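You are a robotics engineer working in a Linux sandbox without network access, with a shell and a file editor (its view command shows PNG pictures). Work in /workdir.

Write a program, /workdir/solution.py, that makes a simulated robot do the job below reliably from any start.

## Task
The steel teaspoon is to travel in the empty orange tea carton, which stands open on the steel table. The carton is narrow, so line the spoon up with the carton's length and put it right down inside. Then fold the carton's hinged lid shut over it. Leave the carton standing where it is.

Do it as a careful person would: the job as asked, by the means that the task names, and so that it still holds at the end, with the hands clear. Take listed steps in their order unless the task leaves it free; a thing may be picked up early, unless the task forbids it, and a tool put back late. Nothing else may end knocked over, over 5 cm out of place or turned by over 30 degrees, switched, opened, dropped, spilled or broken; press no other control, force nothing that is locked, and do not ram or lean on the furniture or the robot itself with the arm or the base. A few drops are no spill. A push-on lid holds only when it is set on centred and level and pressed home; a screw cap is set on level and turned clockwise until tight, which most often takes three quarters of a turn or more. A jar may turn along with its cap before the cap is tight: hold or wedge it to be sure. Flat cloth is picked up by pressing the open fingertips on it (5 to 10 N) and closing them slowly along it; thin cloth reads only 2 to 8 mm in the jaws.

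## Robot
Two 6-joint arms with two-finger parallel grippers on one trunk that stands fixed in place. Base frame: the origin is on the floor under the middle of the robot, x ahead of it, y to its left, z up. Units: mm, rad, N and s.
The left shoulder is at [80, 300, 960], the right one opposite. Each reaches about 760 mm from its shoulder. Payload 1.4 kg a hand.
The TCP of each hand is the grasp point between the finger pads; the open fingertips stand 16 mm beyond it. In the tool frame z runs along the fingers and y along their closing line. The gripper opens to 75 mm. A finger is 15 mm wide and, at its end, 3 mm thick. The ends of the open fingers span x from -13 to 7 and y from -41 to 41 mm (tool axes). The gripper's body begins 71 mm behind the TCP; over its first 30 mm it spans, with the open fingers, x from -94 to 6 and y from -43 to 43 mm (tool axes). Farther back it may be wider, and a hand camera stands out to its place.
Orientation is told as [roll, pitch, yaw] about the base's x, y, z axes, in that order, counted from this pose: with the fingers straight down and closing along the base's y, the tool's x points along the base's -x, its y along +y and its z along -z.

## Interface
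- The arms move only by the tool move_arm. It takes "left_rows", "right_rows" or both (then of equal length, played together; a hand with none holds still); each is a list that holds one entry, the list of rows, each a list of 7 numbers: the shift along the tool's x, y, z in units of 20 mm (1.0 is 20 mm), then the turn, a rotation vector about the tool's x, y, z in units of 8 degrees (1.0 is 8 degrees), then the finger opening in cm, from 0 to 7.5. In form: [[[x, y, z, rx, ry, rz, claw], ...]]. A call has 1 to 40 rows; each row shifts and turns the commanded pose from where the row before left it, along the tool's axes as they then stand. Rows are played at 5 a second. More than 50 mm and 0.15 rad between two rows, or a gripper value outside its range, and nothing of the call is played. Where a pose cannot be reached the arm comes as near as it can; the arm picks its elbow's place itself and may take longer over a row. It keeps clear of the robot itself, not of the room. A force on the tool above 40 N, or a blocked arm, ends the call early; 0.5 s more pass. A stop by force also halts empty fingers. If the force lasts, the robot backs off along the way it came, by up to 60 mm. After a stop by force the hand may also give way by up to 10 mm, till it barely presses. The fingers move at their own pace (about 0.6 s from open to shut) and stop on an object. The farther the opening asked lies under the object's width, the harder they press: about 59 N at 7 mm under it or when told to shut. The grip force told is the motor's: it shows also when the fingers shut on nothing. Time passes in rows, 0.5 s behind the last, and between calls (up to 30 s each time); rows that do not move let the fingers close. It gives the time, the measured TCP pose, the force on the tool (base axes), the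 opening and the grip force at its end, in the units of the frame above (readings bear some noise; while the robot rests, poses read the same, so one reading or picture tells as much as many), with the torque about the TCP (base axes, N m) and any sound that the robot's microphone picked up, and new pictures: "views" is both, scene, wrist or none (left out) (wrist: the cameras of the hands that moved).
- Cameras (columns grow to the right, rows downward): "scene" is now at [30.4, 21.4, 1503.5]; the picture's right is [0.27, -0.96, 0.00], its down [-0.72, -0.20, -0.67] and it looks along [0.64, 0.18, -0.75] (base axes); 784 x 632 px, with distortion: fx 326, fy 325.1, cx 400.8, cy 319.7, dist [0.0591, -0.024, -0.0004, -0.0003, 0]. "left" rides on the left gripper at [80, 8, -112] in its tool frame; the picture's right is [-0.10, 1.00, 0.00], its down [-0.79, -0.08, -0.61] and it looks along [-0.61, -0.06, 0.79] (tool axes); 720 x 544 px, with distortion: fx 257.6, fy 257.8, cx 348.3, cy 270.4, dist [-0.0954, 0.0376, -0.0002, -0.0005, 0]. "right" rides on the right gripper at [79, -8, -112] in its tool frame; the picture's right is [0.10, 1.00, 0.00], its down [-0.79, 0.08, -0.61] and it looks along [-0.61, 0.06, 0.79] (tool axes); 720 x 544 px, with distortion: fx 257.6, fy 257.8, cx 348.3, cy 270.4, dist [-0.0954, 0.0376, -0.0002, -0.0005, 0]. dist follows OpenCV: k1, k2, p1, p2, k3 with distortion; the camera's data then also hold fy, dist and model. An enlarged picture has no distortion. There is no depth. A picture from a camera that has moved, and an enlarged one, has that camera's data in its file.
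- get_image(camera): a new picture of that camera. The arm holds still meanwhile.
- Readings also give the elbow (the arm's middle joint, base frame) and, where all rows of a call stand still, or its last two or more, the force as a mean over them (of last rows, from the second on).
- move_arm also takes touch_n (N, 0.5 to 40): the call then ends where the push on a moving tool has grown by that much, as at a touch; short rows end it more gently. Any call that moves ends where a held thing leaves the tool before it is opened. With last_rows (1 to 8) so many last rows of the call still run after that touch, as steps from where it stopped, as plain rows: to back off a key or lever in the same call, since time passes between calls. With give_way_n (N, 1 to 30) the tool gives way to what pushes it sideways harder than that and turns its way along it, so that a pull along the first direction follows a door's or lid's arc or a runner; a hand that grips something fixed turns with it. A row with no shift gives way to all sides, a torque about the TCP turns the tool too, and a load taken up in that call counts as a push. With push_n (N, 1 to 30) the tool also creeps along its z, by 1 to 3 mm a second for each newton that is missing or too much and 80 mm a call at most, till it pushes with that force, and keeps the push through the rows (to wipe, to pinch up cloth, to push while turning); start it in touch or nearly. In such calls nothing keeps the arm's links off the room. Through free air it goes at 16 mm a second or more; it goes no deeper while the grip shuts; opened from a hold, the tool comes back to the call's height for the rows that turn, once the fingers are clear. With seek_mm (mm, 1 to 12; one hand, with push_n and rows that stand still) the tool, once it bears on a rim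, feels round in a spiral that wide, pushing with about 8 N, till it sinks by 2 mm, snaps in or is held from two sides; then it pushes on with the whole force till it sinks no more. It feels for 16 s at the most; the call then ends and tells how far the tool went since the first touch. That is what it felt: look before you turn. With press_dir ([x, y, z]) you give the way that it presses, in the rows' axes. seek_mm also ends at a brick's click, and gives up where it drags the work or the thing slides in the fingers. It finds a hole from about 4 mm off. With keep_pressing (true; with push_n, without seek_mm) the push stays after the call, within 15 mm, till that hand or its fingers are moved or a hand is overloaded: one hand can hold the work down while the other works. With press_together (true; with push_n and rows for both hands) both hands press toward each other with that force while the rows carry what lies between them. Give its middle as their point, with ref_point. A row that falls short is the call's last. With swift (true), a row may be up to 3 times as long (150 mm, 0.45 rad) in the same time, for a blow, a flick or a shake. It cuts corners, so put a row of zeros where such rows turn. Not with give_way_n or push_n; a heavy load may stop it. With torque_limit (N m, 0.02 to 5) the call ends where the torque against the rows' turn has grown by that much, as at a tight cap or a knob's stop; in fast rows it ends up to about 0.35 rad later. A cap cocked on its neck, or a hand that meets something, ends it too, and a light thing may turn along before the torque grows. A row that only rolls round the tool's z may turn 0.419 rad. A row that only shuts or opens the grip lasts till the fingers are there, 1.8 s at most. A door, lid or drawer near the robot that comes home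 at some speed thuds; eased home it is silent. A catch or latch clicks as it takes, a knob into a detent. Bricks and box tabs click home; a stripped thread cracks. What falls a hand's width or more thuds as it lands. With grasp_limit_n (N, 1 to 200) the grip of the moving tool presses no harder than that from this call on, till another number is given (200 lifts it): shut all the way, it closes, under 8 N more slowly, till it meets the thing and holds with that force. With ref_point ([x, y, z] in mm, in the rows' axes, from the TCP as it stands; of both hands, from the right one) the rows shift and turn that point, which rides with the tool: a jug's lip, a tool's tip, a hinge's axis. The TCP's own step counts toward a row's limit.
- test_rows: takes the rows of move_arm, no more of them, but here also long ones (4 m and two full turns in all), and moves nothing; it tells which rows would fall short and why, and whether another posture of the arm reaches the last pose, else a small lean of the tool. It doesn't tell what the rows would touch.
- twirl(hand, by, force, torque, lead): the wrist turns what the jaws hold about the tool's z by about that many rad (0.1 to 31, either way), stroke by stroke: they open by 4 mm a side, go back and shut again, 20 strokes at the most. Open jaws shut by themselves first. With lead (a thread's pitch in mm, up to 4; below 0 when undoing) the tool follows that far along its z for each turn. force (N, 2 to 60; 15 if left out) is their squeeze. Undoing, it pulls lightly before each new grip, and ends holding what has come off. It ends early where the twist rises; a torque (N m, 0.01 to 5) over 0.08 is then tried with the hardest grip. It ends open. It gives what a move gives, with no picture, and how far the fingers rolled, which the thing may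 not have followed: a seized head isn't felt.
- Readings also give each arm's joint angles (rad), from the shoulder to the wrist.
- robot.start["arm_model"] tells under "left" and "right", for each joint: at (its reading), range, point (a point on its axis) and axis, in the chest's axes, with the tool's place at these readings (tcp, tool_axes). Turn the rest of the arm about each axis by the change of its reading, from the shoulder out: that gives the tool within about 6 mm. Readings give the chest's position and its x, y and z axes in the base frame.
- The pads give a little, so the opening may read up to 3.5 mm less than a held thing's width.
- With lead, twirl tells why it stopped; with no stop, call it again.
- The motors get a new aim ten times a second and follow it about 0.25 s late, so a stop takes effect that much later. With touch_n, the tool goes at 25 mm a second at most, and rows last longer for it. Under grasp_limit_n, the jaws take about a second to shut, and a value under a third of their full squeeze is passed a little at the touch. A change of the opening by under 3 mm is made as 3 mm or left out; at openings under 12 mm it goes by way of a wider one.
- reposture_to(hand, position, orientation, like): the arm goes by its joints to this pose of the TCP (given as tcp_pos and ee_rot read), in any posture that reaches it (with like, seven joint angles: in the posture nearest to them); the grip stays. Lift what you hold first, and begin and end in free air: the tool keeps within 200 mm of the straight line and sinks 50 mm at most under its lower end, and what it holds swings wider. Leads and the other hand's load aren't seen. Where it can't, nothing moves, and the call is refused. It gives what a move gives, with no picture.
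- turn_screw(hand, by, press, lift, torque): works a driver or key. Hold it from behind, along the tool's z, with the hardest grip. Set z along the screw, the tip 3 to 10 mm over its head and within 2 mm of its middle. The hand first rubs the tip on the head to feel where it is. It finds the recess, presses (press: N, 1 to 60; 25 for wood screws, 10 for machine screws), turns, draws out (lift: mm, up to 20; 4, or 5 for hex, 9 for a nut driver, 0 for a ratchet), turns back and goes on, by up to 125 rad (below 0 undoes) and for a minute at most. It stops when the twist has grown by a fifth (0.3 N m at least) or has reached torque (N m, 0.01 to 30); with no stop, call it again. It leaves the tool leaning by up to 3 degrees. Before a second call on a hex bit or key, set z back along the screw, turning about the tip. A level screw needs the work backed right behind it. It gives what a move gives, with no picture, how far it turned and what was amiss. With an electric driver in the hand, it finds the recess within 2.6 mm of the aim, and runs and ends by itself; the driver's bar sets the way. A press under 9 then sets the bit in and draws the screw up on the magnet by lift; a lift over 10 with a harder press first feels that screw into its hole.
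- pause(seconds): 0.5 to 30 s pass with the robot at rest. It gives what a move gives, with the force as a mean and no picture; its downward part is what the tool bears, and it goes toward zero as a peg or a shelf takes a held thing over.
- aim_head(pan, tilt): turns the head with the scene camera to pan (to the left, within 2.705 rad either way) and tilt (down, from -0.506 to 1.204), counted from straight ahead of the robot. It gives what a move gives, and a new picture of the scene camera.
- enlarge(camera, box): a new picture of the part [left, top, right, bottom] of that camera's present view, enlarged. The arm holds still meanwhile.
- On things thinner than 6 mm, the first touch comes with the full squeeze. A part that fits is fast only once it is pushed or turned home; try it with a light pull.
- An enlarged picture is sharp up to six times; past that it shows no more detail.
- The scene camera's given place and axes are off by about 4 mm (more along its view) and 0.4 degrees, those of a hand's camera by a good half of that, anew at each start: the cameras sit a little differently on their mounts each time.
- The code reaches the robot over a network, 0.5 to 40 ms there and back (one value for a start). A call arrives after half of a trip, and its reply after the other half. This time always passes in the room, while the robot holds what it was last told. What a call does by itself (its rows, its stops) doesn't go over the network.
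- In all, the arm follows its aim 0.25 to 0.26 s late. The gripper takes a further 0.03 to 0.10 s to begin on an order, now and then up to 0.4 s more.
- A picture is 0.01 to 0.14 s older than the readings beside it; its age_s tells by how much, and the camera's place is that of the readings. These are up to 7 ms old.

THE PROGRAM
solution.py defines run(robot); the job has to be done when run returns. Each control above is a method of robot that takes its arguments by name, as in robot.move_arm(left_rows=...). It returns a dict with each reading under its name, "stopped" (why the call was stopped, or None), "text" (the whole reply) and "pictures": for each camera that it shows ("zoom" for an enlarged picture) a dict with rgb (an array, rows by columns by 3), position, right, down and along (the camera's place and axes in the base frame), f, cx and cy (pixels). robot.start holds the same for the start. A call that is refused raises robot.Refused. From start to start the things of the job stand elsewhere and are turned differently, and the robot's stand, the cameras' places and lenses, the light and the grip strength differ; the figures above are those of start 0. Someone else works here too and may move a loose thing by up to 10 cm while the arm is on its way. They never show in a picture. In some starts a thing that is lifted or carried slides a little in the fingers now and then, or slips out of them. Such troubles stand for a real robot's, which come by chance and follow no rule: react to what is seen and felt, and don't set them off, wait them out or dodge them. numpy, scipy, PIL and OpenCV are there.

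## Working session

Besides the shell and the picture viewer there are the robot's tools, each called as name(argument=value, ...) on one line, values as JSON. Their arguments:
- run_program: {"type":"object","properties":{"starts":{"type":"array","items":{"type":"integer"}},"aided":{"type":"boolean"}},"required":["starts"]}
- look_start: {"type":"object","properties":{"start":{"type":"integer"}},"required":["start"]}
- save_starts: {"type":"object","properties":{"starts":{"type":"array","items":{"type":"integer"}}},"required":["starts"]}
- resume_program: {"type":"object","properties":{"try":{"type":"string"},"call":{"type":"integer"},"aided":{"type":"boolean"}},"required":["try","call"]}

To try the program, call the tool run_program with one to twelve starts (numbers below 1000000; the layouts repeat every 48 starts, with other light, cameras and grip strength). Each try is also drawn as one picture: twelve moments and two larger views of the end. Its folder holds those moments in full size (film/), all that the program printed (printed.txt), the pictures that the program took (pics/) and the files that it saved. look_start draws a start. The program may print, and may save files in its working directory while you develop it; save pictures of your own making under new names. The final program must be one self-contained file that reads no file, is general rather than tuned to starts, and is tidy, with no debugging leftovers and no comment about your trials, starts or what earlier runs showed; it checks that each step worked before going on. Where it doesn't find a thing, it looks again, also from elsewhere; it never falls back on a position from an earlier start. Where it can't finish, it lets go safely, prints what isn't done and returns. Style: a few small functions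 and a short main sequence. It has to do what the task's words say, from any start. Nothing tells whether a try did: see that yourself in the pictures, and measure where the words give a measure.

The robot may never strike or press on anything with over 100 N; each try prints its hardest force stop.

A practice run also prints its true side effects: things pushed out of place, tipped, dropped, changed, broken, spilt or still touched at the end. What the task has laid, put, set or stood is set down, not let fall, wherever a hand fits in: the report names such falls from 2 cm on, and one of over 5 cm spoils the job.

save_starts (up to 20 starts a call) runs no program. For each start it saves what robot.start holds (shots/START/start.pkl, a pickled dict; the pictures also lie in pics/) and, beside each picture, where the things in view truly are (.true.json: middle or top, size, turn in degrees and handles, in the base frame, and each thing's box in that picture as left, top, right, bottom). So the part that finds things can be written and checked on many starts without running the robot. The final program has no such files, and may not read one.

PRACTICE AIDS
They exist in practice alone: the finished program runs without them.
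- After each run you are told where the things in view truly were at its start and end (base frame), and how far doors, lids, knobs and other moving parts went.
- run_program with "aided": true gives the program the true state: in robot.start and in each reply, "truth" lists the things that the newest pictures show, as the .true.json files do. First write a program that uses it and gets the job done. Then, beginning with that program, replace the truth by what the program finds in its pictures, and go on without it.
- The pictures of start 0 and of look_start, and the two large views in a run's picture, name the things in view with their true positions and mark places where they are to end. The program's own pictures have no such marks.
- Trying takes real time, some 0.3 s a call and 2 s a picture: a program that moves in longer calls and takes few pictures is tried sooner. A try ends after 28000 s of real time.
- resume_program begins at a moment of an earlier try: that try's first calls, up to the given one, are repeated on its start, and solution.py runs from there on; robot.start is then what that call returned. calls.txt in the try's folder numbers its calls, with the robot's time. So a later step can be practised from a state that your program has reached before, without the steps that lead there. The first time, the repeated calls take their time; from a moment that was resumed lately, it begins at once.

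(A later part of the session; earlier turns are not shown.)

```bash
cd /workdir; cat src/e_task.py
```

```text
# ---------------------------------------------------------------- finding things

class Room:
    """What is known of the things and of the job's progress."""

    def __init__(self):
        self.carton, self.lid, self.picture = None, LID_OPEN, None      # with the picture that it was measured in
        self.spoon, self.roll = None, 0                                 # the spoon's level frame, and its roll in that
        self.bare = None                                                # top view of the free table
        self.grips, self.grip, self.tried = None, None, []              # grips for the carton; the last one; pinches
        self.measured = self.dipped = self.released = self.stowed = False
        self.folds = 0


def travel(arm, room, goal):
    arm.lag = np.zeros(6)
    if abs(goal - arm.q).max() > 3:
        arm.move(plan_route(arm, room, goal))


def refit_carton(head, pic, room, rough):
    """Measure the carton and its lid in an enlarged picture, from a rough pose; tells whether it was there."""
    def place(x):
        return rough @ shift(*x.T[:3]) @ turn('z', x.T[3])

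    close = head.enlarge(box_round(pic, apply(rough, carton_points(LID_OPEN)), 35))
    lids = {room.lid, lid_angle(close, rough, room.folds)}
    T, quality = max((fit_carton(close, place, np.array([16, 16, 8, 8.0]), lid) for lid in lids), key=lambda f: f[1])
    if quality > 0.55:
        ray = T[:3, 3] - close['position']
        room.carton = levelled(shift(*ray * (TABLE - T[2, 3]) / ray[2]) @ T)
        room.lid, room.picture = lid_angle(close, T, room.folds), pic
    note_carton(close, T, quality, room.lid)  # dev
    return quality > 0.55


def find_carton(head, room, pans=(None, 0.5, -0.3, 0.1)):
    """Find the carton where it last was, or else anywhere; tells whether it has moved."""
    before = room.carton
    for pan in pans:
        pic = head.look(pan)
        if (before is not None and refit_carton(head, pic, room, before)
                or refit_carton(head, pic, room, guess_carton(pic, room.lid))):
            moved = before is None or apart(before, room.carton) > 3
            room.grips = None if moved else room.grips
            return moved
    raise Setback('the carton was not found')


def carton_moved(head, room):
    """Tells whether the carton has moved since it was last found, though an arm may hide much of it."""
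    count = new_orange(room.picture, head.look(), room.carton)
    log('new orange', count)  # dev
    return count > 25


def check_carton(head, room):
    if carton_moved(head, room):
        raise Setback('the carton has been moved')


def carton_tips(head, room, lid):
    """Tells whether the carton leans over its front edge when its lid has been pushed to this angle."""
    close = head.enlarge(box_round(room.picture, apply(room.carton, carton_points(LID_OPEN)), 35))
    mismatch, tilts, fits = carton_mismatch(close), np.arange(0, 19, 1.5), []
    for tilt in tilts:
        T = room.carton @ shift(y=-29) @ turn('x', tilt) @ shift(y=29)
        fits.append(mismatch(T, *carton_look(close, T, min(lid + 2.7 * tilt, LID_OPEN))))
    note_tilt(close, room, lid, tilts, fits)  # dev
    return min(fits[4:]) < min(fits[:3]) - 0.1


def sight_hand(arm, room, span):
    """Learn where the hand truly is from how its camera sees the carton; tells whether it saw it."""
    pic, tool, seen = arm.look(), arm.tool(), room.carton
    if in_sight(pic, apply(seen, carton_points(room.lid))).mean() < 0.6:
        return False

    def place(x):
        return tool @ twist(x) @ inv(tool) @ seen

    seen, quality = fit_carton(pic, place, np.repeat(span, 3), room.lid)
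    first = quality  # dev
    close = arm.enlarge(box_round(pic, apply(seen, carton_points(room.lid)), 20))
    seen, quality = fit_carton(close, place, np.repeat([3, 1.5], 3), room.lid)
    note_sight(arm, room, close, seen, quality, first)  # dev
    if quality > 0.75:
        arm.learn(room.carton @ inv(seen) @ tool)
    return quality > 0.75


def measure_arms(head, arms, room):
    """Learn each arm's errors from three sights of the carton."""
    for arm in arms:
        arm.sights, arm.error = [], np.zeros(9)
        for wrist in ((20, -60), (-20, 60), (0, 0), (-20, -80), (20, 80), (0, 30), (0, -30)):
            if len(arm.sights) < 3:
                travel(arm, room, plan_view(arm, room, apply(room.carton, carton_points(room.lid)[::8]), wrist)[2])
                if not sight_hand(arm, room, (12.0, 4.0) if arm.sights else (24.0, 7.0)):
                    check_carton(head, room)
        travel(arm, room, PARKED)
    if find_carton(head, room) or min(len(arm.sights) for arm in arms) < 2:
        raise Setback('the arms could not be measured against the carton')
    room.measured = True


def best_spoon(pic, room, frames, rests, span):
    """The pose of the spoon that fits best near these level frames, resting so; None if none fits well."""
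    fits = []
    for frame, (roll, spread) in product(frames, rests):
        def place(x):
            return frame @ shift(*x.T[:3]) @ turn('z', x.T[3]) @ resting(roll + x.T[4])

        fits.append(fit_spoon(pic, place, np.r_[span, spread], room.carton))
    T, quality = max(fits, key=lambda fit: fit[1])
    note_spoon(pic, room, T, quality, [f[1] for f in fits])  # dev
    return T if quality > 0.57 else None


def refit_spoon(eye, pic, room, rough, rests):
    """Measure the spoon on the table in an enlarged picture, from a rough pose; tells whether it was there."""
    close = eye.enlarge(box_round(pic, apply(rough, SPOON_POINTS), 40))
    T = best_spoon(close, room, [rough], rests, [25.0, 18, 5 if 'tool' in pic else 0.1, 14])
    if T is not None:
        room.spoon, room.roll = levelled(T @ shift(z=2)), atan(T[2, 1], T[2, 2])
    return T is not None


def sight_spoon(eye, room):
    """Look for the spoon anywhere on the table; tells whether it was found."""
    pic = eye.look()
    guesses = guess_spoons(roughness(pic, room.carton), 5)
    return any(refit_spoon(eye, pic, room, guess, RESTS) for guess in guesses)


def sight_inside(arms, room, distance):
    """Look into the carton; tells whether the spoon lies on its floor."""
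    floor = apply(room.carton, np.array(list(product((-55, 0, 55), (-14, 14), [FLOOR + 5]))))
    _, arm, q = min((plan_view(arm, room, floor, distance=distance) for arm in arms), key=lambda plan: plan[0])
    log('inside view', f'{_:.0f}')  # dev
    travel(arm, room, q)
    close = arm.enlarge(box_round(arm.look(), floor, 30))
    travel(arm, room, PARKED)
    frames = room.carton @ shift(z=FLOOR) @ turn('z', np.array([0, 180]))
    return best_spoon(close, room, frames, [(0, 25), (180, 28)], [8.0, 20, 5, 14]) is not None


def search_table(arms, room):
    """Look for the spoon with the hands' cameras, behind the carton first; tells whether it was found."""
    home = room.carton[:3, 3]
    away = on_table(*home[:2], atan(home[1], home[0]))
    for (x, y), arm in product(((110, 0), (0, -190), (0, 190)), arms[::-1]):
        cost, _, q = plan_view(arm, room, apply(away, np.array([[x, y - 50, 5], [x, y + 50, 5.0]])), distance=280)
        log('search view', x, y, arm.side, f'{cost:.0f}')  # dev
        if cost < 60:
            travel(arm, room, q)
            found = sight_spoon(arm, room)
            travel(arm, room, PARKED)
            if found:
                return True
    return False


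def find_spoon(head, arms, room):
    """Tells whether the spoon is in the carton; if it is not, it has been found on the table."""
    if room.dipped and sight_inside(arms, room, 230):
        return True
    if sight_spoon(head, room) or search_table(arms, room):
        return False
    if not sight_inside(arms, room, 280):
        if not room.released:
            raise Setback('the spoon was not found')
        print('The spoon was let go inside the carton and is not on the table, but was not seen lying flat in it.')
    return True


# ---------------------------------------------------------------- handling

def bear_down(arm, q, steps=2):
    """Go down to these joint angles and on, till something has borne the hand for this many steps."""
    heights = []
    while len(heights) <= steps or heights[-1 - steps] - heights[-1] > 2:
        if len(heights) == steps + 7:
            raise Setback(f'the {arm.side} hand met nothing where it should have')
        arm.move([arm.raised(q, -3 * len(heights))], 4)
        heights.append(arm.tool()[2, 3])
    log('touch', r1(np.array(heights) - arm.tool(q)[2, 3]), 'tool axes', r1(step(arm.tool(q), arm.tool())))  # dev


def touch_table(arm, q):
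    arm.feed([arm.raised(q, height) for height in (25, 16, 8)])
    bear_down(arm, q)


def check_grip(arm):
    if not 5 < arm.width < 12:
        raise Slip('the spoon is not held by its edges')


def check_hold(arm, room):
    """Measure how the spoon now sits in the fingers; tells how far its ends have moved."""
    def place(x):
        return spoon @ pivot @ twist(x) @ inv(pivot)

    before, pic, spoon = arm.held, arm.look(), arm.tool() @ arm.held
    check_grip(arm)
    pivot = shift(*apply(inv(arm.held), np.array([[1, 0, 14.0]]))[0])
    close = arm.enlarge(box_round(pic, apply(spoon, SPOON_POINTS), 25))
    T, quality = fit_spoon(close, place, np.array([18, 1, 1.5, 15, 14, 8.0]), room.carton)
    note_hold(arm, close, T, quality, pivot)  # dev
    if quality > 0.6:
        arm.held = inv(arm.tool()) @ T
    elif room.grip.facing == 0:         # facing the other way, the hand hides the spoon from its camera
        raise Slip('the spoon has turned in the fingers')
    return apart(before, arm.held)


def approach(arm, room, grip, refine):
    """Look at the spoon from close by; gives the grip, refined to how the spoon truly lies."""
    planned = room.spoon @ pinch(grip)
    try:
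        arm.grip(max(WIDE, straddle(grip)))
        travel(arm, room, plan_hover(arm, room, arm.raised(arm.joints(planned), HOVER)))
        if not refit_spoon(arm, arm.look(), room, room.spoon, [(room.roll, 5)]):
            raise Setback('the spoon is not where it was')
        cost, grip = refine(arm, room, grip)
    finally:
        room.tried.append(planned)
    log(f'ease {cost:.0f} lean {grip.lean:.0f}', gdesc(grip), f'roll {room.roll:.0f}')  # dev
    if np.isinf(cost):
        raise Setback('the spoon lies beyond this grip')
    return grip


def pick(arm, room, grip):
    """Pinch the spoon and lift it; a leaning hand shuts by stages, to keep its lower finger on the table."""
    q = arm.joints(room.spoon @ pinch(grip))
    travel(arm, room, arm.raised(q, HOVER))
    for k, opening in enumerate(np.arange(straddle(grip), 11, -10 if abs(grip.lean) > 10 else -75)):
        arm.grip(opening)
        (bear_down if k else touch_table)(arm, arm.raised(q, opening / 2 * abs(sin(grip.lean))))
    arm.held, room.grip = inv(seat(grip)) @ resting(room.roll), grip
    arm.grip(SHUT)
    arm.move([arm.raised(q, HOVER)], 10)
    log('width', arm.width)  # dev
    if not 0.4 < arm.width < 12:
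        raise Slip('the spoon was not caught')


def lay(arm, room, spots, prices):
    """Lay the held spoon down on the best of these spots."""
    cost, leans = lay_costs(arm, room, spots, room.grip)
    best = (cost + prices).argmin()
    log('lay', r1(spots[best][:2, 3], 0), f'{atan(spots[best][1, 0], spots[best][0, 0]):.0f} {cost[best]:.0f} lean {leans[best]}')  # dev
    if np.isinf((cost + prices)[best]):
        raise Setback('there is no place to lay the spoon')
    q = arm.joints(spots[best] @ seat(room.grip._replace(lean=leans[best])))
    travel(arm, room, arm.raised(q, HOVER))
    touch_table(arm, q)
    arm.move([arm.q], 4)
    arm.grip(NARROW)
    arm.held = None
    arm.move([arm.raised(q, HOVER)], 10)


def lower_into_carton(head, arm, room):
    """Line the spoon up over the carton, lower its bowl to the floor, let go and come out the same way."""
    check_hold(arm, room)
    for _ in range(3):
        mouth, bottom = (arm.tool(q) for q in plan_dip(arm, room))
        travel(arm, room, arm.joints(mouth))
        if check_hold(arm, room) < 10:
            break
    sight_hand(arm, room, (7.0, 2.5))
    way, depth, room.dipped = np.linspace(arm.joints(mouth), arm.joints(bottom), 10), 0, True
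    try:
        for depth, q in enumerate(way):
            arm.feed([q])
            if depth % 3 == 0:
                check_carton(head, room)
        check_grip(arm)
        note_in(arm, room)  # dev
        arm.grip(LOOSE)
        arm.held, room.released = None, True
        note_in(arm, room)  # dev
    finally:
        arm.feed(way[:depth][::-1])


def move_spoon(head, arms, room):
    """Take the spoon into the carton, or to a place where it can be gripped for that."""
    room.dipped = room.released = False
    room.bare = bare_table(roughness(room.picture, room.carton), room)
    room.grips = room.grips or final_grips(arms, room)
    arm, grip, stopover = plan_pick(arms, room)
    pick(arm, room, approach(arm, room, grip, best_lift if stopover else best_take))
    if stopover:
        lay(arm, room, *stopover)
    else:
        room.grips = [(hand, other, cost + 8 * (other.pitch == grip.pitch)) for hand, other, cost in room.grips]
        lower_into_carton(head, arm, room)


def swing_lid(head, arm, room, x):
    """Go behind the lid and push it most of the way round; back off if the carton tips instead."""
    way = [lid_push(arm, room, x, 0, 15).q] * 2
    arm.feed(way)
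    check_carton(head, room)
    for k, share in enumerate(0.9 * np.linspace(0, 1, 13)**1.3):
        push = lid_push(arm, room, x, share, 1)
        way.append(push.q)
        arm.feed([push.q], 4)
        if k in (4, 6, 8) and carton_tips(head, room, push.lid):
            arm.feed(way[::-2], 4)
            raise Setback('the carton tips')


def fold_lid(head, arms, room):
    """Push the lid round with the shut fingers and press it home."""
    cost, arm, x = min((plan_fold(arm, room) for arm in arms), key=lambda plan: plan[0])
    log(f'FOLD {arm.side[0]} {cost:.0f}', brief=True)  # dev
    if cost > 200:
        raise Setback('the lid is out of reach')
    arm.grip(SHUT)
    travel(arm, room, arm.raised(lid_push(arm, room, x, 0, 15).q, 40))
    sight_hand(arm, room, (7.0, 2.5))
    swing_lid(head, arm, room, x)
    shut = lid_push(arm, room, x, 1).q
    room.lid, room.folds = 0, room.folds + 1
    arm.move([arm.raised(shut, 2)], 2)
    bear_down(arm, shut, 4)
    arm.move([arm.raised(shut, 40)], 8)


def put_back(head, arm, room):
    """Lay the held spoon down on a free piece of table near the place that it was taken from."""
    berth = 20
    if arm.tool()[2, 3] > TABLE + RIM:
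        arm.move([arm.raised(arm.q, 40)], 10)
    if carton_moved(head, room):
        travel(arm, room, arm.raised(arm.joints(room.spoon @ pinch(room.grip)), 200))
        try:
            find_carton(head, room, [None])
        except Setback:                 # the arm hides it
            berth = 130
    spots, prices = bare_spots(room)
    free = carton_distance(apply(inv(room.carton) @ spots, SPOON_POINTS), room.lid).min(-1)
    lay(arm, room, spots, prices + apart(spots, room.spoon) / 20 + 10 * over(berth - free))


def clear_hands(head, arms, room):
    """Empty the hands and park them."""
    for arm in arms:
        if arm.width <= 0.4:
            arm.held = None
        if arm.held is not None:
            put_back(head, arm, room)
        if room.carton is None:
            arm.opening = WIDE
            arm.move([PARKED])
        else:
            if clearance(arm, arm.q, room, arm.opening) < 10:
                arm.move([arm.raised(arm.q, 50)], 10)
            travel(arm, room, PARKED)


def next_step(head, arms, room):
    """See how things stand and do what comes next; tells whether the job is done."""
    find_carton(head, room)
    if not room.measured:
        measure_arms(head, arms, room)
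    room.stowed = room.stowed or find_spoon(head, arms, room)
    done = room.stowed and room.lid < 1 + room.folds * 1.2
    if not room.stowed:
        move_spoon(head, arms, room)
    elif not done:
        fold_lid(head, arms, room)
    return done


def give_up(head, arms, room, troubles):
    """Put down what is held, park the hands and say what is left undone."""
    for _ in range(3):
        with suppress(*troubles):
            clear_hands(head, arms, room)
            break
    print('Not done:', 'the lid is not shut.' if room.stowed else 'the spoon is not in the carton, nor the lid shut.')


def run(robot):
    head, arms, room = Head(robot), [Arm(robot, 'left'), Arm(robot, 'right')], Room()
    DEV.room = room  # dev
    troubles, patience = (Setback, robot.Refused, ValueError, cv2.error), 36
    while patience > 0:
        patience -= 1
        try:
            clear_hands(head, arms, room)
            if next_step(head, arms, room):
                log('DONE lid', room.lid, brief=True)  # dev
                return
        except troubles as trouble:
            log('!', str(trouble)[:45], brief=True)  # dev
            print(f'Setback: {trouble}.')
            patience -= 0 if isinstance(trouble, Slip) else 2
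    give_up(head, arms, room, troubles)
```

```bash
cd /workdir; cat dev/inside.py; ls runs/050_start2061 runs/050_start2061/pics | head -120; cat runs/050_start2061/printed.txt | tail -20
```

```text
import sys,glob,os,cv2,numpy as np
tiles=[]
for d in sorted(glob.glob(f'runs/{sys.argv[1]}_start*')):
    P=sorted(glob.glob(d+'/pics/*.png'),key=lambda p:int(os.path.basename(p).split('_')[0]))
    idx=[i for i,p in enumerate(P[:-1]) if p.endswith(('left.png','right.png')) and P[i+1].endswith('zoom.png')]
    for p in (P[idx[-2]+1],P[-1]):
        im=cv2.imread(p);s=300/max(im.shape[:2]);im=cv2.resize(im,None,fx=s,fy=s,interpolation=cv2.INTER_AREA)
        t=np.zeros((300,300,3),np.uint8);t[:im.shape[0],:im.shape[1]]=im[:300,:300]
        cv2.putText(t,d.split('start')[1],(4,18),0,0.6,(0,255,0),2);tiles.append(t)
while len(tiles)%6: tiles.append(tiles[0]*0)
cv2.imwrite('view/inside_'+sys.argv[1]+'.png',np.vstack([np.hstack(tiles[k:k+6]) for k in range(0,len(tiles),6)]))
runs/050_start2061:
calls.txt
film
film.png
pics
printed.txt
solution.py

runs/050_start2061/pics:
000_left.json
000_left.png
000_right.json
000_right.png
000_scene.json
000_scene.png
004_scene.json
004_scene.png
005_zoom.json
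005_zoom.png
009_left.json
009_left.png
010_zoom.json
010_zoom.png
014_left.json
014_left.png
015_zoom.json
015_zoom.png
019_left.json
019_left.png
020_zoom.json
020_zoom.png
025_right.json
025_right.png
026_zoom.json
026_zoom.png
030_right.json
030_right.png
031_zoom.json
031_zoom.png
035_right.json
035_right.png
036_zoom.json
036_zoom.png
039_scene.json
039_scene.png
040_zoom.json
040_zoom.png
041_scene.json
041_scene.png
042_zoom.json
042_zoom.png
048_right.json
048_right.png
049_zoom.json
049_zoom.png
065_scene.json
065_scene.png
066_zoom.json
066_zoom.png
067_scene.json
067_scene.png
068_zoom.json
068_zoom.png
073_right.json
073_right.png
074_zoom.json
074_zoom.png
104_scene.json
104_scene.png
105_zoom.json
105_zoom.png
106_scene.json
106_scene.png
107_zoom.json
107_zoom.png
112_left.json
112_left.png
113_zoom.json
113_zoom.png
127_scene.json
127_scene.png
128_zoom.json
128_zoom.png
129_scene.json
129_scene.png
130_zoom.json
130_zoom.png
135_left.json
135_left.png
136_zoom.json
136_zoom.png
155_left.json
155_left.png
156_zoom.json
156_zoom.png
160_left.json
160_left.png
161_zoom.json
161_zoom.png
163_left.json
163_left.png
165_scene.json
165_scene.png
169_scene.json
169_scene.png
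173_scene.json
173_scene.png
177_scene.json
177_scene.png
190_scene.json
190_scene.png
191_zoom.json
191_zoom.png
194_right.json
194_right.png
195_zoom.json
195_zoom.png
201_right.json
201_right.png
202_zoom.json
Setback: the spoon slipped.
Setback: the spoon slipped.
Setback: the right arm was stopped in row 5 (right hand): the force on the tool passed its limit at 40 N (the readings are from after the stop); the commanded pose is now the measured one.
```

```bash
cd /workdir; cat src/a_geo.py src/c_arm.py
```

```text
"""Put the teaspoon down inside the open tea carton and fold the carton's lid shut.

Lengths are in mm and angles in degrees. A pose is a 4 x 4 matrix, or a stack of them.
The carton's frame lies in the middle of its bottom, x along its length, the hinge at +y.
The spoon's frame lies under its middle, x toward the bowl.
"""
from collections import namedtuple
from contextlib import suppress
from itertools import product

import cv2
import numpy as np
from numpy.linalg import inv, norm
from scipy.optimize import least_squares
from scipy.spatial.transform import Rotation

TABLE = 904.0                       # height of the table top
RIM, FLOOR = 100.0, 4.0             # the carton's rim and inner floor, above the table
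LID_OPEN = 105.0
PARKED = np.array([0, -14, 74, 80, 0, 0.0])
WIDE, NARROW, LOOSE, SHUT = 40.0, 22.0, 16.0, 0.0       # finger openings
HOVER = 65.0
FLAT_END = -20.0                    # behind this place along the spoon, its handle lies low and flat
LEANS = np.array([0, -7, 7, -14, 14])
RANDOM = np.random.default_rng(0)

# Where along the spoon the fingers shut; the hand's tilt along the spoon, which way it faces, its tilt across, its yaw.
Grip = namedtuple('Grip', 'along pitch facing lean skew', defaults=(0, 0))
# A push on the lid: joint angles, the lid's angle, how far the fingertips pass its face, its distance from the hinge.
Push = namedtuple('Push', 'q lid past lever')


class Setback(Exception):
    """A step did not work out."""


class Slip(Setback):
    """The spoon has slipped in the fingers, or out of them."""


# ---------------------------------------------------------------- poses and searching

def cos(angle):
    return np.cos(np.radians(angle))


def sin(angle):
    return np.sin(np.radians(angle))


def atan(y, x):
    return np.degrees(np.arctan2(y, x))


def over(value):
    return np.maximum(value, 0)


def pose(axes=np.eye(3), place=(0, 0, 0)):
    T = np.zeros(np.broadcast_shapes(np.shape(axes)[:-2], np.shape(place)[:-1]) + (4, 4))
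    T[..., :3, :3], T[..., :3, 3], T[..., 3, 3] = axes, place, 1
    return T


def shift(x=0, y=0, z=0):
    return pose(place=np.stack(np.broadcast_arrays(x, y, z), -1))


def turn(axis, angle):
    i, j = {'x': (1, 2), 'y': (2, 0), 'z': (0, 1)}[axis]
    T, c, s = shift(np.zeros(np.shape(angle))), cos(angle), sin(angle)
    T[..., i, i], T[..., i, j], T[..., j, i], T[..., j, j] = c, -s, s, c
    return T


def twist(v):
    """The pose of a shift and a rotation vector."""
    return pose(Rotation.from_rotvec(v[..., 3:6], degrees=True).as_matrix(), v[..., :3])


def step(A, B):
    """The shift and the rotation vector from pose A to pose B, in A's axes."""
    T = inv(A) @ B
    return np.concatenate([T[..., :3, 3], Rotation.from_matrix(T[..., :3, :3]).as_rotvec(degrees=True)], -1)


def on_table(x, y, yaw):
    return shift(x, y, TABLE) @ turn('z', yaw)


def levelled(T):
    return on_table(T[0, 3], T[1, 3], atan(T[1, 0], T[0, 0]))


def apply(T, points):
    return points @ np.swapaxes(T[..., :3, :3], -1, -2) + T[..., None, :3, 3]


def apart(A, B):
    """How far the ends of a thing move from pose A to pose B."""
    ends = np.array([[70.0, 0, 0], [-70, 0, 0]])
    return norm(apply(A, ends) - apply(B, ends), axis=-1).max(-1)


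def trace(corners, spacing):
    """Points along a line through these corners, and the line's direction at each."""
    points, ways = [], []
    for a, b in zip(np.array(corners[:-1], float), np.array(corners[1:], float)):
        n = max(1, round(norm(b - a) / spacing))
        points += [a + (b - a) * (k + 0.5) / n for k in range(n)]
        ways += [(b - a) / norm(b - a)] * n
    return np.array(points), np.array(ways)


def evolve(cost, low, high, first=800, rounds=25, size=120):
    """Differential evolution: the best parameters within the bounds, and their cost."""
    X = RANDOM.uniform(low, high, (first, len(low)))
    C = cost(X)
    for _ in range(rounds):
        best = np.argsort(C)[:30]
        X, C = X[best], C[best]
        a, b, c = RANDOM.integers(0, [[12], [30], [30]], (3, size))
        new = np.clip(X[a] + RANDOM.uniform(0.2, 1, (size, 1)) * (X[b] - X[c]), low, high)
        X, C = np.vstack([X, new]), np.r_[C, cost(new)]
    return X[C.argmin()], C.min()


# ---------------------------------------------------------------- shapes

SPOON_X = np.array([-70, -68.5, -65, -50, -30, -10, 10, 20, 24, 28, 34, 43, 52, 60, 66, 69, 70])
SPOON_Y = np.array([0, 3.2, 4.6, 4.5, 4.1, 3.1, 2.1, 2.4, 4, 9, 12.8, 14.6, 13.7, 10.7, 6.3, 3, 0])


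def spoon_height(x):
    return np.interp(x, [-70, -50, -30, -10, 10, 20, 28, 45, 70], [2, 1.3, 3.3, 7.2, 12, 12, 9.5, 8, 9.5])


SPOON_SIDE = np.stack([SPOON_X, SPOON_Y, spoon_height(SPOON_X)], 1)
SPOON_OUTLINE = trace(np.vstack([SPOON_SIDE, SPOON_SIDE[-2::-1] * [1, -1, 1]]), 2.5)
SPOON_POINTS = np.vstack([trace(SPOON_SIDE[[0, 4, 6, 9]] * [1, 0, 1], 7)[0], SPOON_SIDE[[0, -1]],
                          SPOON_SIDE[9:15], SPOON_SIDE[9:15] * [1, -1, 1], [[45, 0, 0], [58, 0, 3]]])
RESTS = (0, 18), (180, 6), (155, 4), (205, 4)       # the rolls that the spoon can rest at, and how far they vary


def resting(roll):
    """The spoon's pose in the level frame under its handle, when it lies with this roll."""
    size = abs((roll + 180) % 360 - 180)
    height, pitch = (np.interp(size, [20, 155, 180], values) for values in ([7, 5, 8], [0, -3, 3.7]))
    return shift(0, -5 * sin(roll), height) @ turn('y', pitch) @ turn('x', roll) @ shift(z=-7)


def carton_faces(lid):
    """Four walls, the lid and its tab: a corner and two sides, whose cross product points outward."""
    corner, (x, y, z) = np.array([-75, -29, 0.0]), np.diag([150, 58, RIM])
    hinge, up = corner + y + z + [0, 0, 1], np.array([0, -cos(lid), sin(lid)])
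    return np.array([[corner, x, z], [corner + y, z, x], [corner, z, y], [corner + x, y, z],
                     [hinge, 58 * up, x], [hinge + 58 * up + [46, 0, 0], 11 * up, [70, 0, 0]]])


def carton_points(lid):
    """Points along the carton's rim, its upright edges and the outline of its lid."""
    *_, (hinge, up, x), (root, tab, wide) = carton_faces(lid)
    ends = [(-75, 29), (-75, -29), (75, -29), (75, 29)]
    return np.vstack([trace([(*end, RIM) for end in ends + ends[:1]], 6)[0],
                      trace([hinge, hinge + up, root + tab, root + tab + wide, hinge + up + x, hinge + x], 8)[0],
                      [(*end, z) for end in ends for z in range(20, 101, 16)], [hinge + up, hinge + up + x]])


def carton_distance(points, lid):
    """From points in the carton's frame to its walls and lid."""
    x, y, z = np.moveaxis(points, -1, 0)
    dx, dy = abs(x) - 74, abs(y) - 28
    ring = np.hypot(over(dx), over(dy)) + over(-np.maximum(dx, dy))
    along, off = (29 - y) * cos(lid) + (z - RIM) * sin(lid), (y - 29) * sin(lid) + (z - RIM) * cos(lid)
    return np.minimum(np.hypot(ring, over(z - RIM)), np.sqrt(over(dx)**2 + over(abs(along - 30) - 30)**2 + off**2)) - 1


def hand_distance(points, opening):
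    """From points in the tool's frame to the fingers, the gripper's body and the wrist."""
    x, y, z, most = points[..., 0], abs(points[..., 1]), points[..., 2], np.maximum
    back = most(np.minimum(0.95 * z - 19, 2.2 * z + 25), -94)
    outer = opening / 2 + np.minimum(most(5.4 - 0.18 * z, 2 - 0.42 * z), 24)
    finger = most(most(abs(z + 28) - 44, most(x - 6, 0.7 * (back - x))), most(opening / 2 - y, 0.93 * (y - outer)))
    body = most(most(abs(x + 44) - 50, y - 43), abs(z + 78) - 15)
    wrist = most(np.hypot(x + 44, y) - np.where(z > -145, 31, 45), abs(z + 190) - 100)
    return np.minimum(np.minimum(finger, body), wrist)


def hand_balls(opening):
    """Balls (x, y, z, radius) at the corners of the hand, the four at the fingertips first."""
    w = opening / 2
    half = [(6, w + 2.5, 16, 0), (-4, w + 2.5, 16, 0), (6, w + 4.5, 4, 0), (-16, w + 4.5, 4, 0),
            (6, w + 7.5, -13, 0), (-31, w + 7.5, -13, 0), (6, w + 24, -51, 0), (-94, w + 24, -51, 0),
            (6, 43, -71, 0), (-94, 43, -71, 0), (-94, 43, -90, 0), (85, 8, -121, 21), (50, 8, -121, 12),
            (15, 8, -121, 12), (-44, 0, -166, 48), (-44, 0, -210, 45)]
    return np.array([(x, side * y, z, r) for x, y, z, r in half for side in (1, -1)])


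SHUT_FINGERS = np.vstack([np.linspace(*hand_balls(SHUT)[[k, k + 8], :3], 16) for k in range(4)])


# ---------------------------------------------------------------- kinematics

UPPER_ARM, FOREARM, FOREARM_SET = 264.0, np.hypot(245, 60), atan(60, 245)


def links(shoulder, q):
    """Poses of the elbow, the wrist and the tool for joint angles q."""
    yaw, lift, bend, pitch, side, roll = np.moveaxis(q, -1, 0)
    elbow = shift(*shoulder) @ turn('z', yaw) @ shift(20) @ turn('y', lift) @ shift(z=UPPER_ARM)
    wrist = elbow @ turn('y', bend) @ shift(-60, 0, 245)
    tool = wrist @ turn('y', pitch) @ shift(z=74.1) @ turn('x', side) @ turn('z', roll) @ shift(44, 0, 166.2)
    return elbow, wrist, tool


def joint_angles(shoulder, T, least_bend=FOREARM_SET):
    """Joint angles for a tool pose; out of reach, the elbow's angle runs under the least bend."""
    centre = (T @ [-44, 0, -166.2, 1])[..., :3] - shoulder
    yaw = atan(centre[..., 1], centre[..., 0])
    z = (turn('z', -yaw) @ T)[..., :3, 2]
    down, side = 180 - atan(z[..., 0], -z[..., 2]), atan(-z[..., 1], np.hypot(z[..., 0], z[..., 2]))
    x = (turn('x', -side) @ turn('y', -down) @ turn('z', -yaw) @ T)[..., :3, 0]
    out, up = norm(centre[..., :2], axis=-1) - 20 - 74.1 * sin(down), centre[..., 2] - 74.1 * cos(down)
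    c, most = (out**2 + up**2 - UPPER_ARM**2 - FOREARM**2) / (2 * UPPER_ARM * FOREARM), cos(least_bend - FOREARM_SET)
    bend = np.degrees(np.arccos(np.clip(c, -1, most)))
    lift = atan(out, up) - atan(FOREARM * sin(bend), UPPER_ARM + FOREARM * cos(bend))
    bend = bend + FOREARM_SET
    return np.stack([yaw, lift, bend - 150 * over(c - most), down - lift - bend, side, atan(x[..., 1], x[..., 0])], -1)


# ---------------------------------------------------------------- the robot

class Head:
    """The scene camera."""

    def __init__(self, robot):
        self.robot = robot

    def look(self, pan=None):
        if pan is not None:
            self.robot.aim_head(pan=pan, tilt=0.85)
        return self.robot.get_image(camera='scene')['pictures']['scene']

    def enlarge(self, box):
        return self.robot.enlarge(camera='scene', box=box)['pictures']['zoom']


class Arm:
    """One arm with its camera. It learns from sights of the carton where its hand truly is."""

    def __init__(self, robot, side):
        self.robot, self.side, self.sign = robot, side, 1 if side == 'left' else -1
        self.shoulder = np.array([60, 300 * self.sign, 960.0])
        self.low = np.array([-22.5 * self.sign - 38, -25, 27, -83, -68, -112])
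        self.high = np.array([-22.5 * self.sign + 38, 85, 160, 83, 68, 112])
        self.error, self.sights = np.zeros(9), []       # offsets of the six joints and of the shoulder
        self.lag, self.held = np.zeros(6), None         # what the soft joints trail by; the spoon in the tool's frame
        self.read(robot.start)
        self.aim, self.opening = self.reading, self.width
        pic = robot.start['pictures'][side]
        self.unskew = inv(fit_fingers(pic, self.reading, self.width))
        self.mount = self.unskew @ inv(self.reading) @ camera(pic)

    def read(self, reply):
        axes = Rotation.from_euler('xyz', reply[self.side + '_ee_rot']).as_matrix() @ np.diag([-1, 1, -1])
        self.reading = pose(axes, reply[self.side + '_tcp_pos'])
        self.q, self.width = joint_angles(self.shoulder, self.reading), reply[self.side + '_grip_width']

    def links(self, q, error=None):
        error = self.error if error is None else error
        return links(self.shoulder + error[6:], q + error[:6])

    def tool(self, q=None):
        return self.links(self.q if q is None else q)[2]

    def joints(self, T):
        return joint_angles(self.shoulder + self.error[6:], T, self.low[2] + self.error[2]) - self.error[:6]

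    def raised(self, q, height):
        """The joint angles with the hand this much higher, lifted from the shoulder."""
        reach = norm(self.tool(q)[..., :2, 3] - self.shoulder[:2], axis=-1) - 20
        return q - np.degrees(height / reach)[..., None] * np.eye(6)[1]

    def within(self, q):
        return np.clip(q, self.low - [2, 2, 0, 2, 2, 2], self.high + 2)

    def strain(self, q):
        """By how many degrees these joint angles pass the limits."""
        return (over(self.low - q) + over(q - self.high)).sum(-1)

    def learn(self, true_tool):
        """Take in one more sight of the tool's true pose; sights from postures like this one count more."""
        self.sights.append((self.q, true_tool))
        angles, tools = map(np.array, zip(*self.sights))
        doubt = np.outer(1 + 1.5 * np.tanh(norm(angles - self.q, axis=1) / 30), [0.8, 0.8, 0.8, 0.2, 0.2, 0.2])
        self.error = least_squares(lambda e: np.r_[(step(self.links(angles, e)[2], tools) / doubt).ravel(),
                                                   e[:6] / 2.5, e[6:] / 10], self.error, loss='soft_l1', f_scale=2).x

    def corrected(self, pic):
        eye = self.tool() @ self.unskew @ inv(self.reading) @ camera(pic)
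        return dict(pic, right=eye[:3, 0], down=eye[:3, 1], along=eye[:3, 2], position=eye[:3, 3],
                    tool=self.tool(), opening=self.width)

    def look(self):
        self.read(self.robot.pause(seconds=0.5))
        return self.corrected(self.robot.get_image(camera=self.side)['pictures'][self.side])

    def enlarge(self, box):
        return self.corrected(self.robot.enlarge(camera=self.side, box=box)['pictures']['zoom'])

    def send(self, rows):
        rows = [[*map(float, row), self.opening / 10] for row in rows]
        reply = self.robot.move_arm(**{self.side + '_rows': [rows]}, grasp_limit_n=12)
        self.read(reply)
        note_move(self, rows, reply)  # dev
        if reply['stopped']:
            self.aim, self.lag = self.reading, np.zeros(6)
            if 'left the tool' in reply['stopped']:
                raise Slip('the spoon slipped')
            raise Setback(f"the {self.side} arm was {reply['stopped']}")

    def move(self, path, pace=30.0):
        """Go through these joint angles, by up to pace millimetres a row."""
        corners = [joint_angles(self.shoulder, self.aim)] + [self.within(q) + self.lag for q in path]
        poses = [self.aim]
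        for a, b in zip(corners, corners[1:]):
            fine = links(self.shoulder, np.linspace(a, b, 21))[2]
            rows = step(fine[:-1], fine[1:])
            size = max(norm(rows[:, :3], axis=1).max(), 4.5 * norm(rows[:, 3:], axis=1).max()) * 20
            poses += list(links(self.shoulder, np.linspace(a, b, int(size / pace) + 2)[1:])[2])
        for k in range(0, len(poses) - 1, 39):
            part = np.array(poses[k:k + 40])
            self.aim = part[-1]
            self.send([*step(part[:-1], part[1:]) / [20, 20, 20, 8, 8, 8], np.zeros(6)])

    def feed(self, path, pace=8.0):
        """Go through these joint angles one by one, each time making up for what the soft joints fell short."""
        for q in path:
            self.move([q], pace)
            self.lag = np.clip(self.lag + 0.6 * (self.within(q) - self.q), -2.5, 2.5)

    def grip(self, opening):
        self.opening = opening
        self.send(np.zeros((7 if opening == SHUT else 3, 6)))
```

```bash
cd /workdir; cat src/b_vis.py; cat dev/t_carry.py
```

```text
# ---------------------------------------------------------------- pictures

GRID = np.stack(np.meshgrid(np.arange(200, 900, 2.0), np.arange(-560, 560, 2.0), TABLE + 5, indexing='ij'), -1)[:, :, 0]


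def camera(pic):
    return pose(np.stack([pic['right'], pic['down'], pic['along']], 1), pic['position'])


def project(pic, points):
    local = apply(inv(camera(pic)), points)
    x, y = np.moveaxis(np.clip(local[..., :2] / np.maximum(local[..., 2:], 1e-3), -2.5, 2.5), -1, 0)
    k1, k2, p1, p2, k3 = pic.get('dist', np.zeros(5))
    r = x * x + y * y
    gain = 1 + r * (k1 + r * (k2 + r * k3))
    x, y = x * gain + 2 * p1 * x * y + p2 * (r + 2 * x * x), y * gain + p1 * (r + 2 * y * y) + 2 * p2 * x * y
    return np.stack([pic['f'] * x + pic['cx'], pic.get('fy', pic['f']) * y + pic['cy']], -1)


def sample(image, pixels):
    flat = pixels.reshape(-1, pixels.shape[-2], 2).astype(np.float32)
    return cv2.remap(image, flat, None, cv2.INTER_LINEAR).reshape(pixels.shape[:-1] + image.shape[2:])


def blur(image, sigma):
    return cv2.GaussianBlur(image.astype(np.float32), (0, 0), sigma)


def tones(pic):
    """Log brightness, with the colours stressed."""
    light = np.log(blur(pic['rgb'], 0.8) + 25)
    return 2 * light - light.mean(2, keepdims=True)


def orange(pic):
    r, g, b = np.moveaxis(blur(pic['rgb'], 1), -1, 0)
    total = r + g + b + 30
    return np.clip((r - g) / total * 10 - 0.8, 0, 1) * np.clip((g - b) / total * 25, 0, 1)


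def new_orange(before, now, carton):
    """How many pixels near the carton have turned fully orange, which its mirror image in the steel does not."""
    left, top, right, bottom = box_round(now, apply(carton, carton_points(LID_OPEN)), 100)
    fresh = (orange(now) > 0.98) & (cv2.dilate(orange(before), np.ones((5, 5))) < 0.4)
    return cv2.erode(fresh.astype(np.uint8), np.ones((3, 3)))[top:bottom, left:right].sum()


def edge_field(image, sigma):
    """Strength and doubled direction of the edges."""
    gx, gy = (cv2.Sobel(image, -1, *order, scale=1 / 8) for order in ((1, 0), (0, 1)))
    xx, xy, yy = (gx * gx).mean(2), (gx * gy).mean(2), (gy * gy).mean(2)
    return blur(np.stack([xx - yy, 2 * xy], -1) / (xx + yy + 0.012**2)[..., None], sigma)


def behind_carton(eye, points, lid):
    """Which points the carton hides from the eye, all in the carton's frame."""
    hidden, ray = np.zeros(points.shape[:-1], bool), points - eye
    for corner, a, b in carton_faces(lid):
        t = ((corner - eye) @ np.cross(a, b)) / (ray @ np.cross(a, b) + 1e-9)
        hit = eye + t[..., None] * ray - corner
        inside = (abs(hit @ a / (a @ a) - 0.5) < 0.5) & (abs(hit @ b / (b @ b) - 0.5) < 0.5)
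        hidden |= inside & (t > 0) & ((1 - t) * norm(ray, axis=-1) > 1.5)
    return hidden


def in_sight(pic, points, carton=None):
    """Which points lie in the picture, hidden neither by the camera's own hand nor by the carton."""
    pixels, eye = project(pic, points), pic['position']
    seen = ((pixels > 4) & (pixels < np.array(pic['rgb'].shape[1::-1]) - 4)).all(-1)
    if 'tool' in pic:
        local, start = apply(inv(pic['tool']), points), apply(inv(pic['tool']), eye[None])
        length = norm(local - start, axis=-1, keepdims=True)
        for way in range(50, 170, 5):
            seen &= hand_distance(start + (local - start) * np.minimum(way, length - 8) / length, pic['opening']) > 2
    if carton is not None:
        seen &= ~behind_carton(apply(inv(carton), eye[None])[0], apply(inv(carton), points), LID_OPEN)
    return seen


def normals(pic, T, points, ways):
    pixels = project(pic, apply(T, points))
    along = project(pic, apply(T, points + ways)) - pixels
    return pixels, along[..., ::-1] * [-1, 1] / (norm(along, axis=-1, keepdims=True) + 1e-9)


def edge_match(pic, field, T, points, ways):
    """How well the picture's edges run along a model's, at each of its points."""
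    pixels, across = normals(pic, T, points, ways)
    f, u, v = sample(field, pixels), across[..., 0], across[..., 1]
    return f[..., 0] * (u * u - v * v) + f[..., 1] * 2 * u * v


def snap(pic, image, place, x, span, points, ways, reach):
    """Pull the pose place(x) onto the edges within reach pixels; also tells which points have met one."""
    pixels, across = normals(pic, place(x), points, ways)
    offsets = np.arange(-reach - 1, reach + 1.1, 0.5)
    line = pixels[:, None] + across[:, None] * offsets[:, None]
    profile = sum(sample(image, line + k * across[:, None, ::-1] * [1, -1]) for k in (-2, 0, 2)) / 3
    slope = norm(profile[:, 2:] - profile[:, :-2], axis=-1) / 3**0.5
    left, mid, right, offsets = slope[:, :-2], slope[:, 1:-1], slope[:, 2:], offsets[2:-2]
    peaks = (mid >= left) & (mid >= right)
    best = np.arange(len(points)), (peaks * mid / (mid + 0.02) * np.exp(-0.5 * (offsets / reach)**2)).argmax(1)
    fine = 0.25 * np.clip((left - right) / (left - 2 * mid + right - 1e-9), -1, 1)
    found = pixels + across * (offsets + fine)[best][:, None]
    weight = (peaks * np.clip(mid / 0.012 - 0.3, 0, 1))[best]

    def miss(x):
        return ((project(pic, apply(place(x), points)) - found) * across).sum(1)

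    x = least_squares(lambda x: np.r_[miss(x) * weight, x / span], x, bounds=(-1.3 * span, 1.3 * span), loss='cauchy',
                      f_scale=max(0.7, reach / 4), x_scale=span, max_nfev=8).x
    return x, weight * (abs(miss(x)) < 1.3)


# ---------------------------------------------------------------- seeing the carton

def carton_look(pic, T, lid):
    """The carton's visible edges, and spots on its faces with +1 for orange and -1 for its inside and its label."""
    eye, edges, spots, signs = apply(inv(T), pic['position'][None])[0], {}, [], []
    patch = np.stack(np.meshgrid(*[np.linspace(0.06, 0.94, 7)] * 2), -1).reshape(-1, 2)
    label = (patch[:, 0] > 0.3) & (abs(patch[:, 1] - 0.54) < 0.31)
    for k, (corner, a, b) in enumerate(carton_faces(lid)):
        outside = (eye - corner) @ np.cross(a, b) > 0
        for start, way in ((corner, a), (corner, b), (corner + a, b), (corner + b, a)):
            if outside or min(start[2], start[2] + way[2]) >= RIM:
                edges[tuple(np.round(start / 2 + way / 4))] = trace([start, start + way], 4)
        if k < 5:
            spots.append(corner + patch @ [a, b])
            signs.append(np.where(outside & ~(label & (k == 4)), 1, -1))
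    (points, ways), spots = map(np.vstack, zip(*edges.values())), np.vstack(spots)
    a, b = (in_sight(pic, apply(T, p)) & ~behind_carton(eye, p, lid) for p in (points, spots))
    a &= (abs(points[:, 0] - 6) > 35) | (norm(points[:, 1:] - corner[1:], axis=1) > 0.1)    # the tab's root is unmarked
    return points[a], ways[a], spots[b], np.concatenate(signs)[b]


def carton_mismatch(pic, colour_weight=0.5):
    """A function that rates carton poses against the picture, lower being better."""
    field, colour = edge_field(tones(pic), 2.5), blur(orange(pic), 2)

    def mismatch(T, points, ways, spots, signs):
        if min(len(points), len(spots)) < 40:
            return np.zeros(T.shape[:-2])
        paint = (sample(colour, project(pic, apply(T, spots))) - 0.5) * signs
        return -edge_match(pic, field, T, points[::2], ways[::2]).mean(-1) - colour_weight * paint.mean(-1)
    return mismatch


def fit_carton(pic, place, span, lid=LID_OPEN):
    """The carton's pose place(x) with x within the span, and the share of its edges that were found."""
    image, mismatch, look = tones(pic), carton_mismatch(pic), carton_look(pic, place(0 * span), lid)
    x, _ = evolve(lambda X: mismatch(place(X), *look), -span, span, 2500, 30)
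    for reach in (6, 4, 3, 2):
        points, ways, _, _ = carton_look(pic, place(x), lid)
        if len(points) < 40:
            return place(x), 0.0
        x, met = snap(pic, image, place, x, span, points, ways, reach)
    return place(x), met.mean()


def guess_carton(pic, lid):
    """The carton's rough pose anywhere on the table, found round the largest orange patch."""
    patch = blur(sample(orange(pic), project(pic, GRID + [0, 0, 45])), 20)
    x, y, _ = GRID[np.unravel_index(patch.argmax(), patch.shape)]
    mismatch, tries = carton_mismatch(pic), []
    for yaw in range(0, 360, 20):
        look = carton_look(pic, on_table(x, y, yaw), lid)
        tries.append(evolve(lambda X: mismatch(on_table(*X.T), *look),
                            [x - 90, y - 90, yaw - 12], [x + 90, y + 90, yaw + 12], 800, 8))
    return on_table(*min(tries, key=lambda found: found[1])[0])


def lid_angle(pic, carton, folded):
    """How far the lid is open. Seen edge on it shows too little to go by; before a fold, it is likely wide open."""
    mismatch, angles = carton_mismatch(pic, 1.1), np.arange(0, LID_OPEN + 1, 1.5)
    _, y, z = apply(inv(carton), pic['position'][None])[0]
    doubt = 0.2 * np.exp(-(sin(angles - atan(z - RIM, 29 - y)) / 0.12)**2) + (not folded) * over(96 - angles) / 250
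    angle = angles[np.argmin([mismatch(carton, *carton_look(pic, carton, lid)) for lid in angles] + doubt)]
    return LID_OPEN if angle > LID_OPEN - 6 else angle


# ---------------------------------------------------------------- seeing the spoon and the fingers

def roughness(pic, carton):
    """Top view of the table: 0 where it is bare, 1 at edges and things, and 0.5 where it is not seen."""
    light = np.log(pic['rgb'].mean(2) + 25)
    detail = sample(blur(abs(blur(light, 0.7) - blur(light, 1.6)), 0.7), project(pic, GRID))
    seen = in_sight(pic, GRID, carton)
    grain = np.percentile(detail[seen], 25) if seen.any() else 0
    return np.where(seen, 1 - np.exp(-(over(detail - grain) / (2.5 * grain + 0.003))**2), 0.5).astype(np.float32)


def bare_table(rough, room):
    """Top view of the distance to the nearest edge or other thing, on the piece of table round the carton."""
    local = apply(inv(room.spoon), GRID)
    own = np.hypot(over(abs(local[..., 0]) - 65), local[..., 1]) < 30
    _, marks, sizes, _ = cv2.connectedComponentsWithStats(((rough > 0.35) & ~own).astype(np.uint8))
    clear = (marks == 0) | (sizes[marks, cv2.CC_STAT_AREA] < 25)
    bare = 2 * cv2.distanceTransform(clear.astype(np.uint8), cv2.DIST_L2, 5)
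    _, pieces = cv2.connectedComponents((bare > 18).astype(np.uint8))
    near = off_line(GRID, room.carton[:3, 3], room.spoon[:3, 3]) < 90
    return bare * (pieces == np.bincount(pieces[near & (bare > 18)], minlength=1).argmax())


def guess_spoons(rough, count):
    """Poses of the most spoon-like marks in the top view."""
    cells, yaws = np.stack(np.meshgrid(*[np.arange(-120, 121, 2.0)] * 2, indexing='ij'), -1), range(0, 360, 6)
    scores = []
    for yaw in yaws:
        x, y = np.moveaxis(cells @ turn('z', yaw)[:2, :2], -1, 0)
        off = np.maximum(abs(y) - np.interp(x, SPOON_X, SPOON_Y), abs(x) - 70)
        on, beside, beyond = off < 1, abs(off - 19) < 7, (abs(abs(x) - 103) < 15) & (abs(y) < 4)
        scores.append(cv2.filter2D(rough, -1, on / on.sum() - beside / beside.sum() - beyond / beyond.sum() / 2))
    best, yaw = np.max(scores, 0), np.array(yaws)[np.argmax(scores, 0)]
    for _ in range(count):
        cell = np.unravel_index(best.argmax(), best.shape)
        yield on_table(*GRID[cell][:2], yaw[cell])
        best[norm(GRID - GRID[cell], axis=-1) < 70] = -1


def fit_spoon(pic, place, span, carton=None):
    """The spoon's pose place(x) with x within the span, and how well its outline was found, up to 1."""
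    image = tones(pic)
    if 'tool' in pic:                   # from close by, the spoon's blurred mirror image in the steel would mislead
        image -= 0.8 * blur(image, 3)
    field, x = edge_field(image, 2), 0 * span

    def outline(x):
        seen = in_sight(pic, apply(place(x), SPOON_OUTLINE[0]), carton)
        return SPOON_OUTLINE[0][seen], SPOON_OUTLINE[1][seen]

    def mismatch(X):
        match = edge_match(pic, field, place(X), points, ways)
        beyond = edge_match(pic, field, place(X), points + 2.5 * np.cross([0, 0, 1], ways), ways)
        return np.average(0.7 * over(beyond) - match, axis=-1, weights=1 + 4 * abs(ways[:, 1]))

    points, ways = outline(x)
    if len(points) >= 30:
        x, _ = evolve(mismatch, -span, span, 4000, 16)
    for reach in (4, 3, 2):
        points, ways = outline(x)
        if len(points) < 30:
            return place(x), 0.0
        x, met = snap(pic, image, place, x, span, points, ways, reach)
    match = edge_match(pic, edge_field(image, 1.2), place(x), points, ways)
    eye = apply(inv(place(x)), pic['position'][None])[0]
    plain = min(1, 0.55 + 0.6 * len(points) / len(SPOON_OUTLINE[0]), 0.5 + 1.5 * abs(eye[2]) / norm(eye))
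    return place(x), plain * np.average(met + match, weights=1 + 4 * abs(ways[:, 1])) / 2


def fit_fingers(pic, tool, opening):
    """By what shift the fingers appear off the tool's pose in their own camera's picture."""
    edge = np.array([(6.8, 20.9, -45.9), (6.8, 15.4, -32.9), (6.8, 7.3, -13.9), (6.8, 2.3, 13.3), (6.8, -0.3, 13.3),
                     (-3.2, -0.5, 13.3), (-30.2, 0.9, -13.9), (-49.2, 2.8, -32.9)]) + [0, opening / 2, 0]
    points, ways = map(np.vstack, zip(trace(edge, 2), trace(edge * [1, -1, 1], 2)))
    field, span = edge_field(tones(pic), 1), np.full(3, 8.0)

    def place(x):
        return tool @ shift(*x.T)

    x, _ = evolve(lambda X: -edge_match(pic, field, place(X), points, ways).mean(-1), -span, span, rounds=10)
    x, met = snap(pic, tones(pic), place, x, span, points, ways, 2)
    return shift(*x * (met.mean() > 0.6))


def box_round(pic, points, margin):
    """The part of the picture that holds these points with some millimetres to spare."""
    around = np.vstack([np.eye(3), -np.eye(3)])[:, None] * margin
    pixels, size = project(pic, (points + around).reshape(-1, 3)), np.array(pic['rgb'].shape[1::-1])
    low = np.clip(pixels.min(0), 0, size - 40)
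    return [int(v) for v in (*low, *np.clip(pixels.max(0), low + 40, size))]
import sys,glob,os,pickle,time
sys.path.insert(0,'/workdir/dev')
from t_no import load
import json
from types import SimpleNamespace
from multiprocessing import Pool
src=''.join(l for f in sorted(glob.glob('/workdir/src/[a-y]_*.py')) for l in open(f) if not l.rstrip().endswith('# dev'))
exec(src)
def truth(s):
    T=json.load(open(glob.glob(f'shots/{s}/pics/*scene.true.json')[0]))
    T=T if isinstance(T,list) else T.get('things',T)
    return {t['name']:t for t in T}
PICS={}
for d in sorted(glob.glob('runs/04[5689]_start*')+glob.glob('runs/050_start*')):
    s=int(d.split('start')[1])%48
    P=[p for p in sorted(glob.glob(d+'/pics/*scene.png')) if int(os.path.basename(p)[:3])>20]
    if d.split('start')[1] not in('1010','1011','2055'): PICS[s]=P[1]
def setup(s):
    from tools import layout
    st=pickle.load(open(f'shots/{s}/start.pkl','rb'));rb=SimpleNamespace(start=st)
    arms=[Arm(rb,h) for h in('left','right')];sp,b=layout(s)
    room=Room();room.carton=on_table(*b['centre'][:2],b['yaw']);room.spoon=on_table(*sp['centre'][:2],sp['yaw']);room.picture=load(PICS[s])
    room.bare=bare_table(roughness(room.picture,room.carton),room)
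    if 'inland_map' in globals(): room.inland=inland_map(room.bare)
    return arms,room
def one(s):
    arms,room=setup(s);out=[]
    f=f'/tmp/grips{s}.pkl'
    if not os.path.exists(f): pickle.dump([(a.side,tuple(g),c) for a,g,c in final_grips(arms,room)],open(f,'wb'))
    room.grips=[(arms[side=='right'],Grip(*g),c) for side,g,c in pickle.load(open(f,'rb'))]
    for _ in range(4):
        arm,grip,stop=plan_pick(arms,room)
        arm.q=arm.raised(arm.joints(room.spoon@pinch(grip)),HOVER);arm.held=inv(seat(grip))@resting(0);arm.opening=SHUT
        if stop:
            spots,prices=stop;cost,leans=lay_costs(arm,room,spots,grip);b=(cost+prices).argmin()
            goal=arm.raised(arm.joints(spots[b]@seat(grip._replace(lean=leans[b]))),HOVER)
            out.append((s,'stage',arm.side,arm.q,goal,arm.held,room.spoon,spots[b]));room.spoon=spots[b]
        else:
            out.append((s,'dip',arm.side,arm.q,plan_dip(arm,room)[0],arm.held,room.spoon,[c for a,g,c in room.grips if a is arm and g[:3]==grip[:3]][0]+best_take(arm,room,grip)[0]));break
    return out
if __name__=='__main__':
    S=[int(v) for v in sys.argv[2:]] or sorted(PICS);print(len(S),set(range(48))-set(PICS))
    with Pool(2) as p: R=sum(p.map(one,S,1),[])
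    pickle.dump(R,open(sys.argv[1],'wb'));print(len(R))
```

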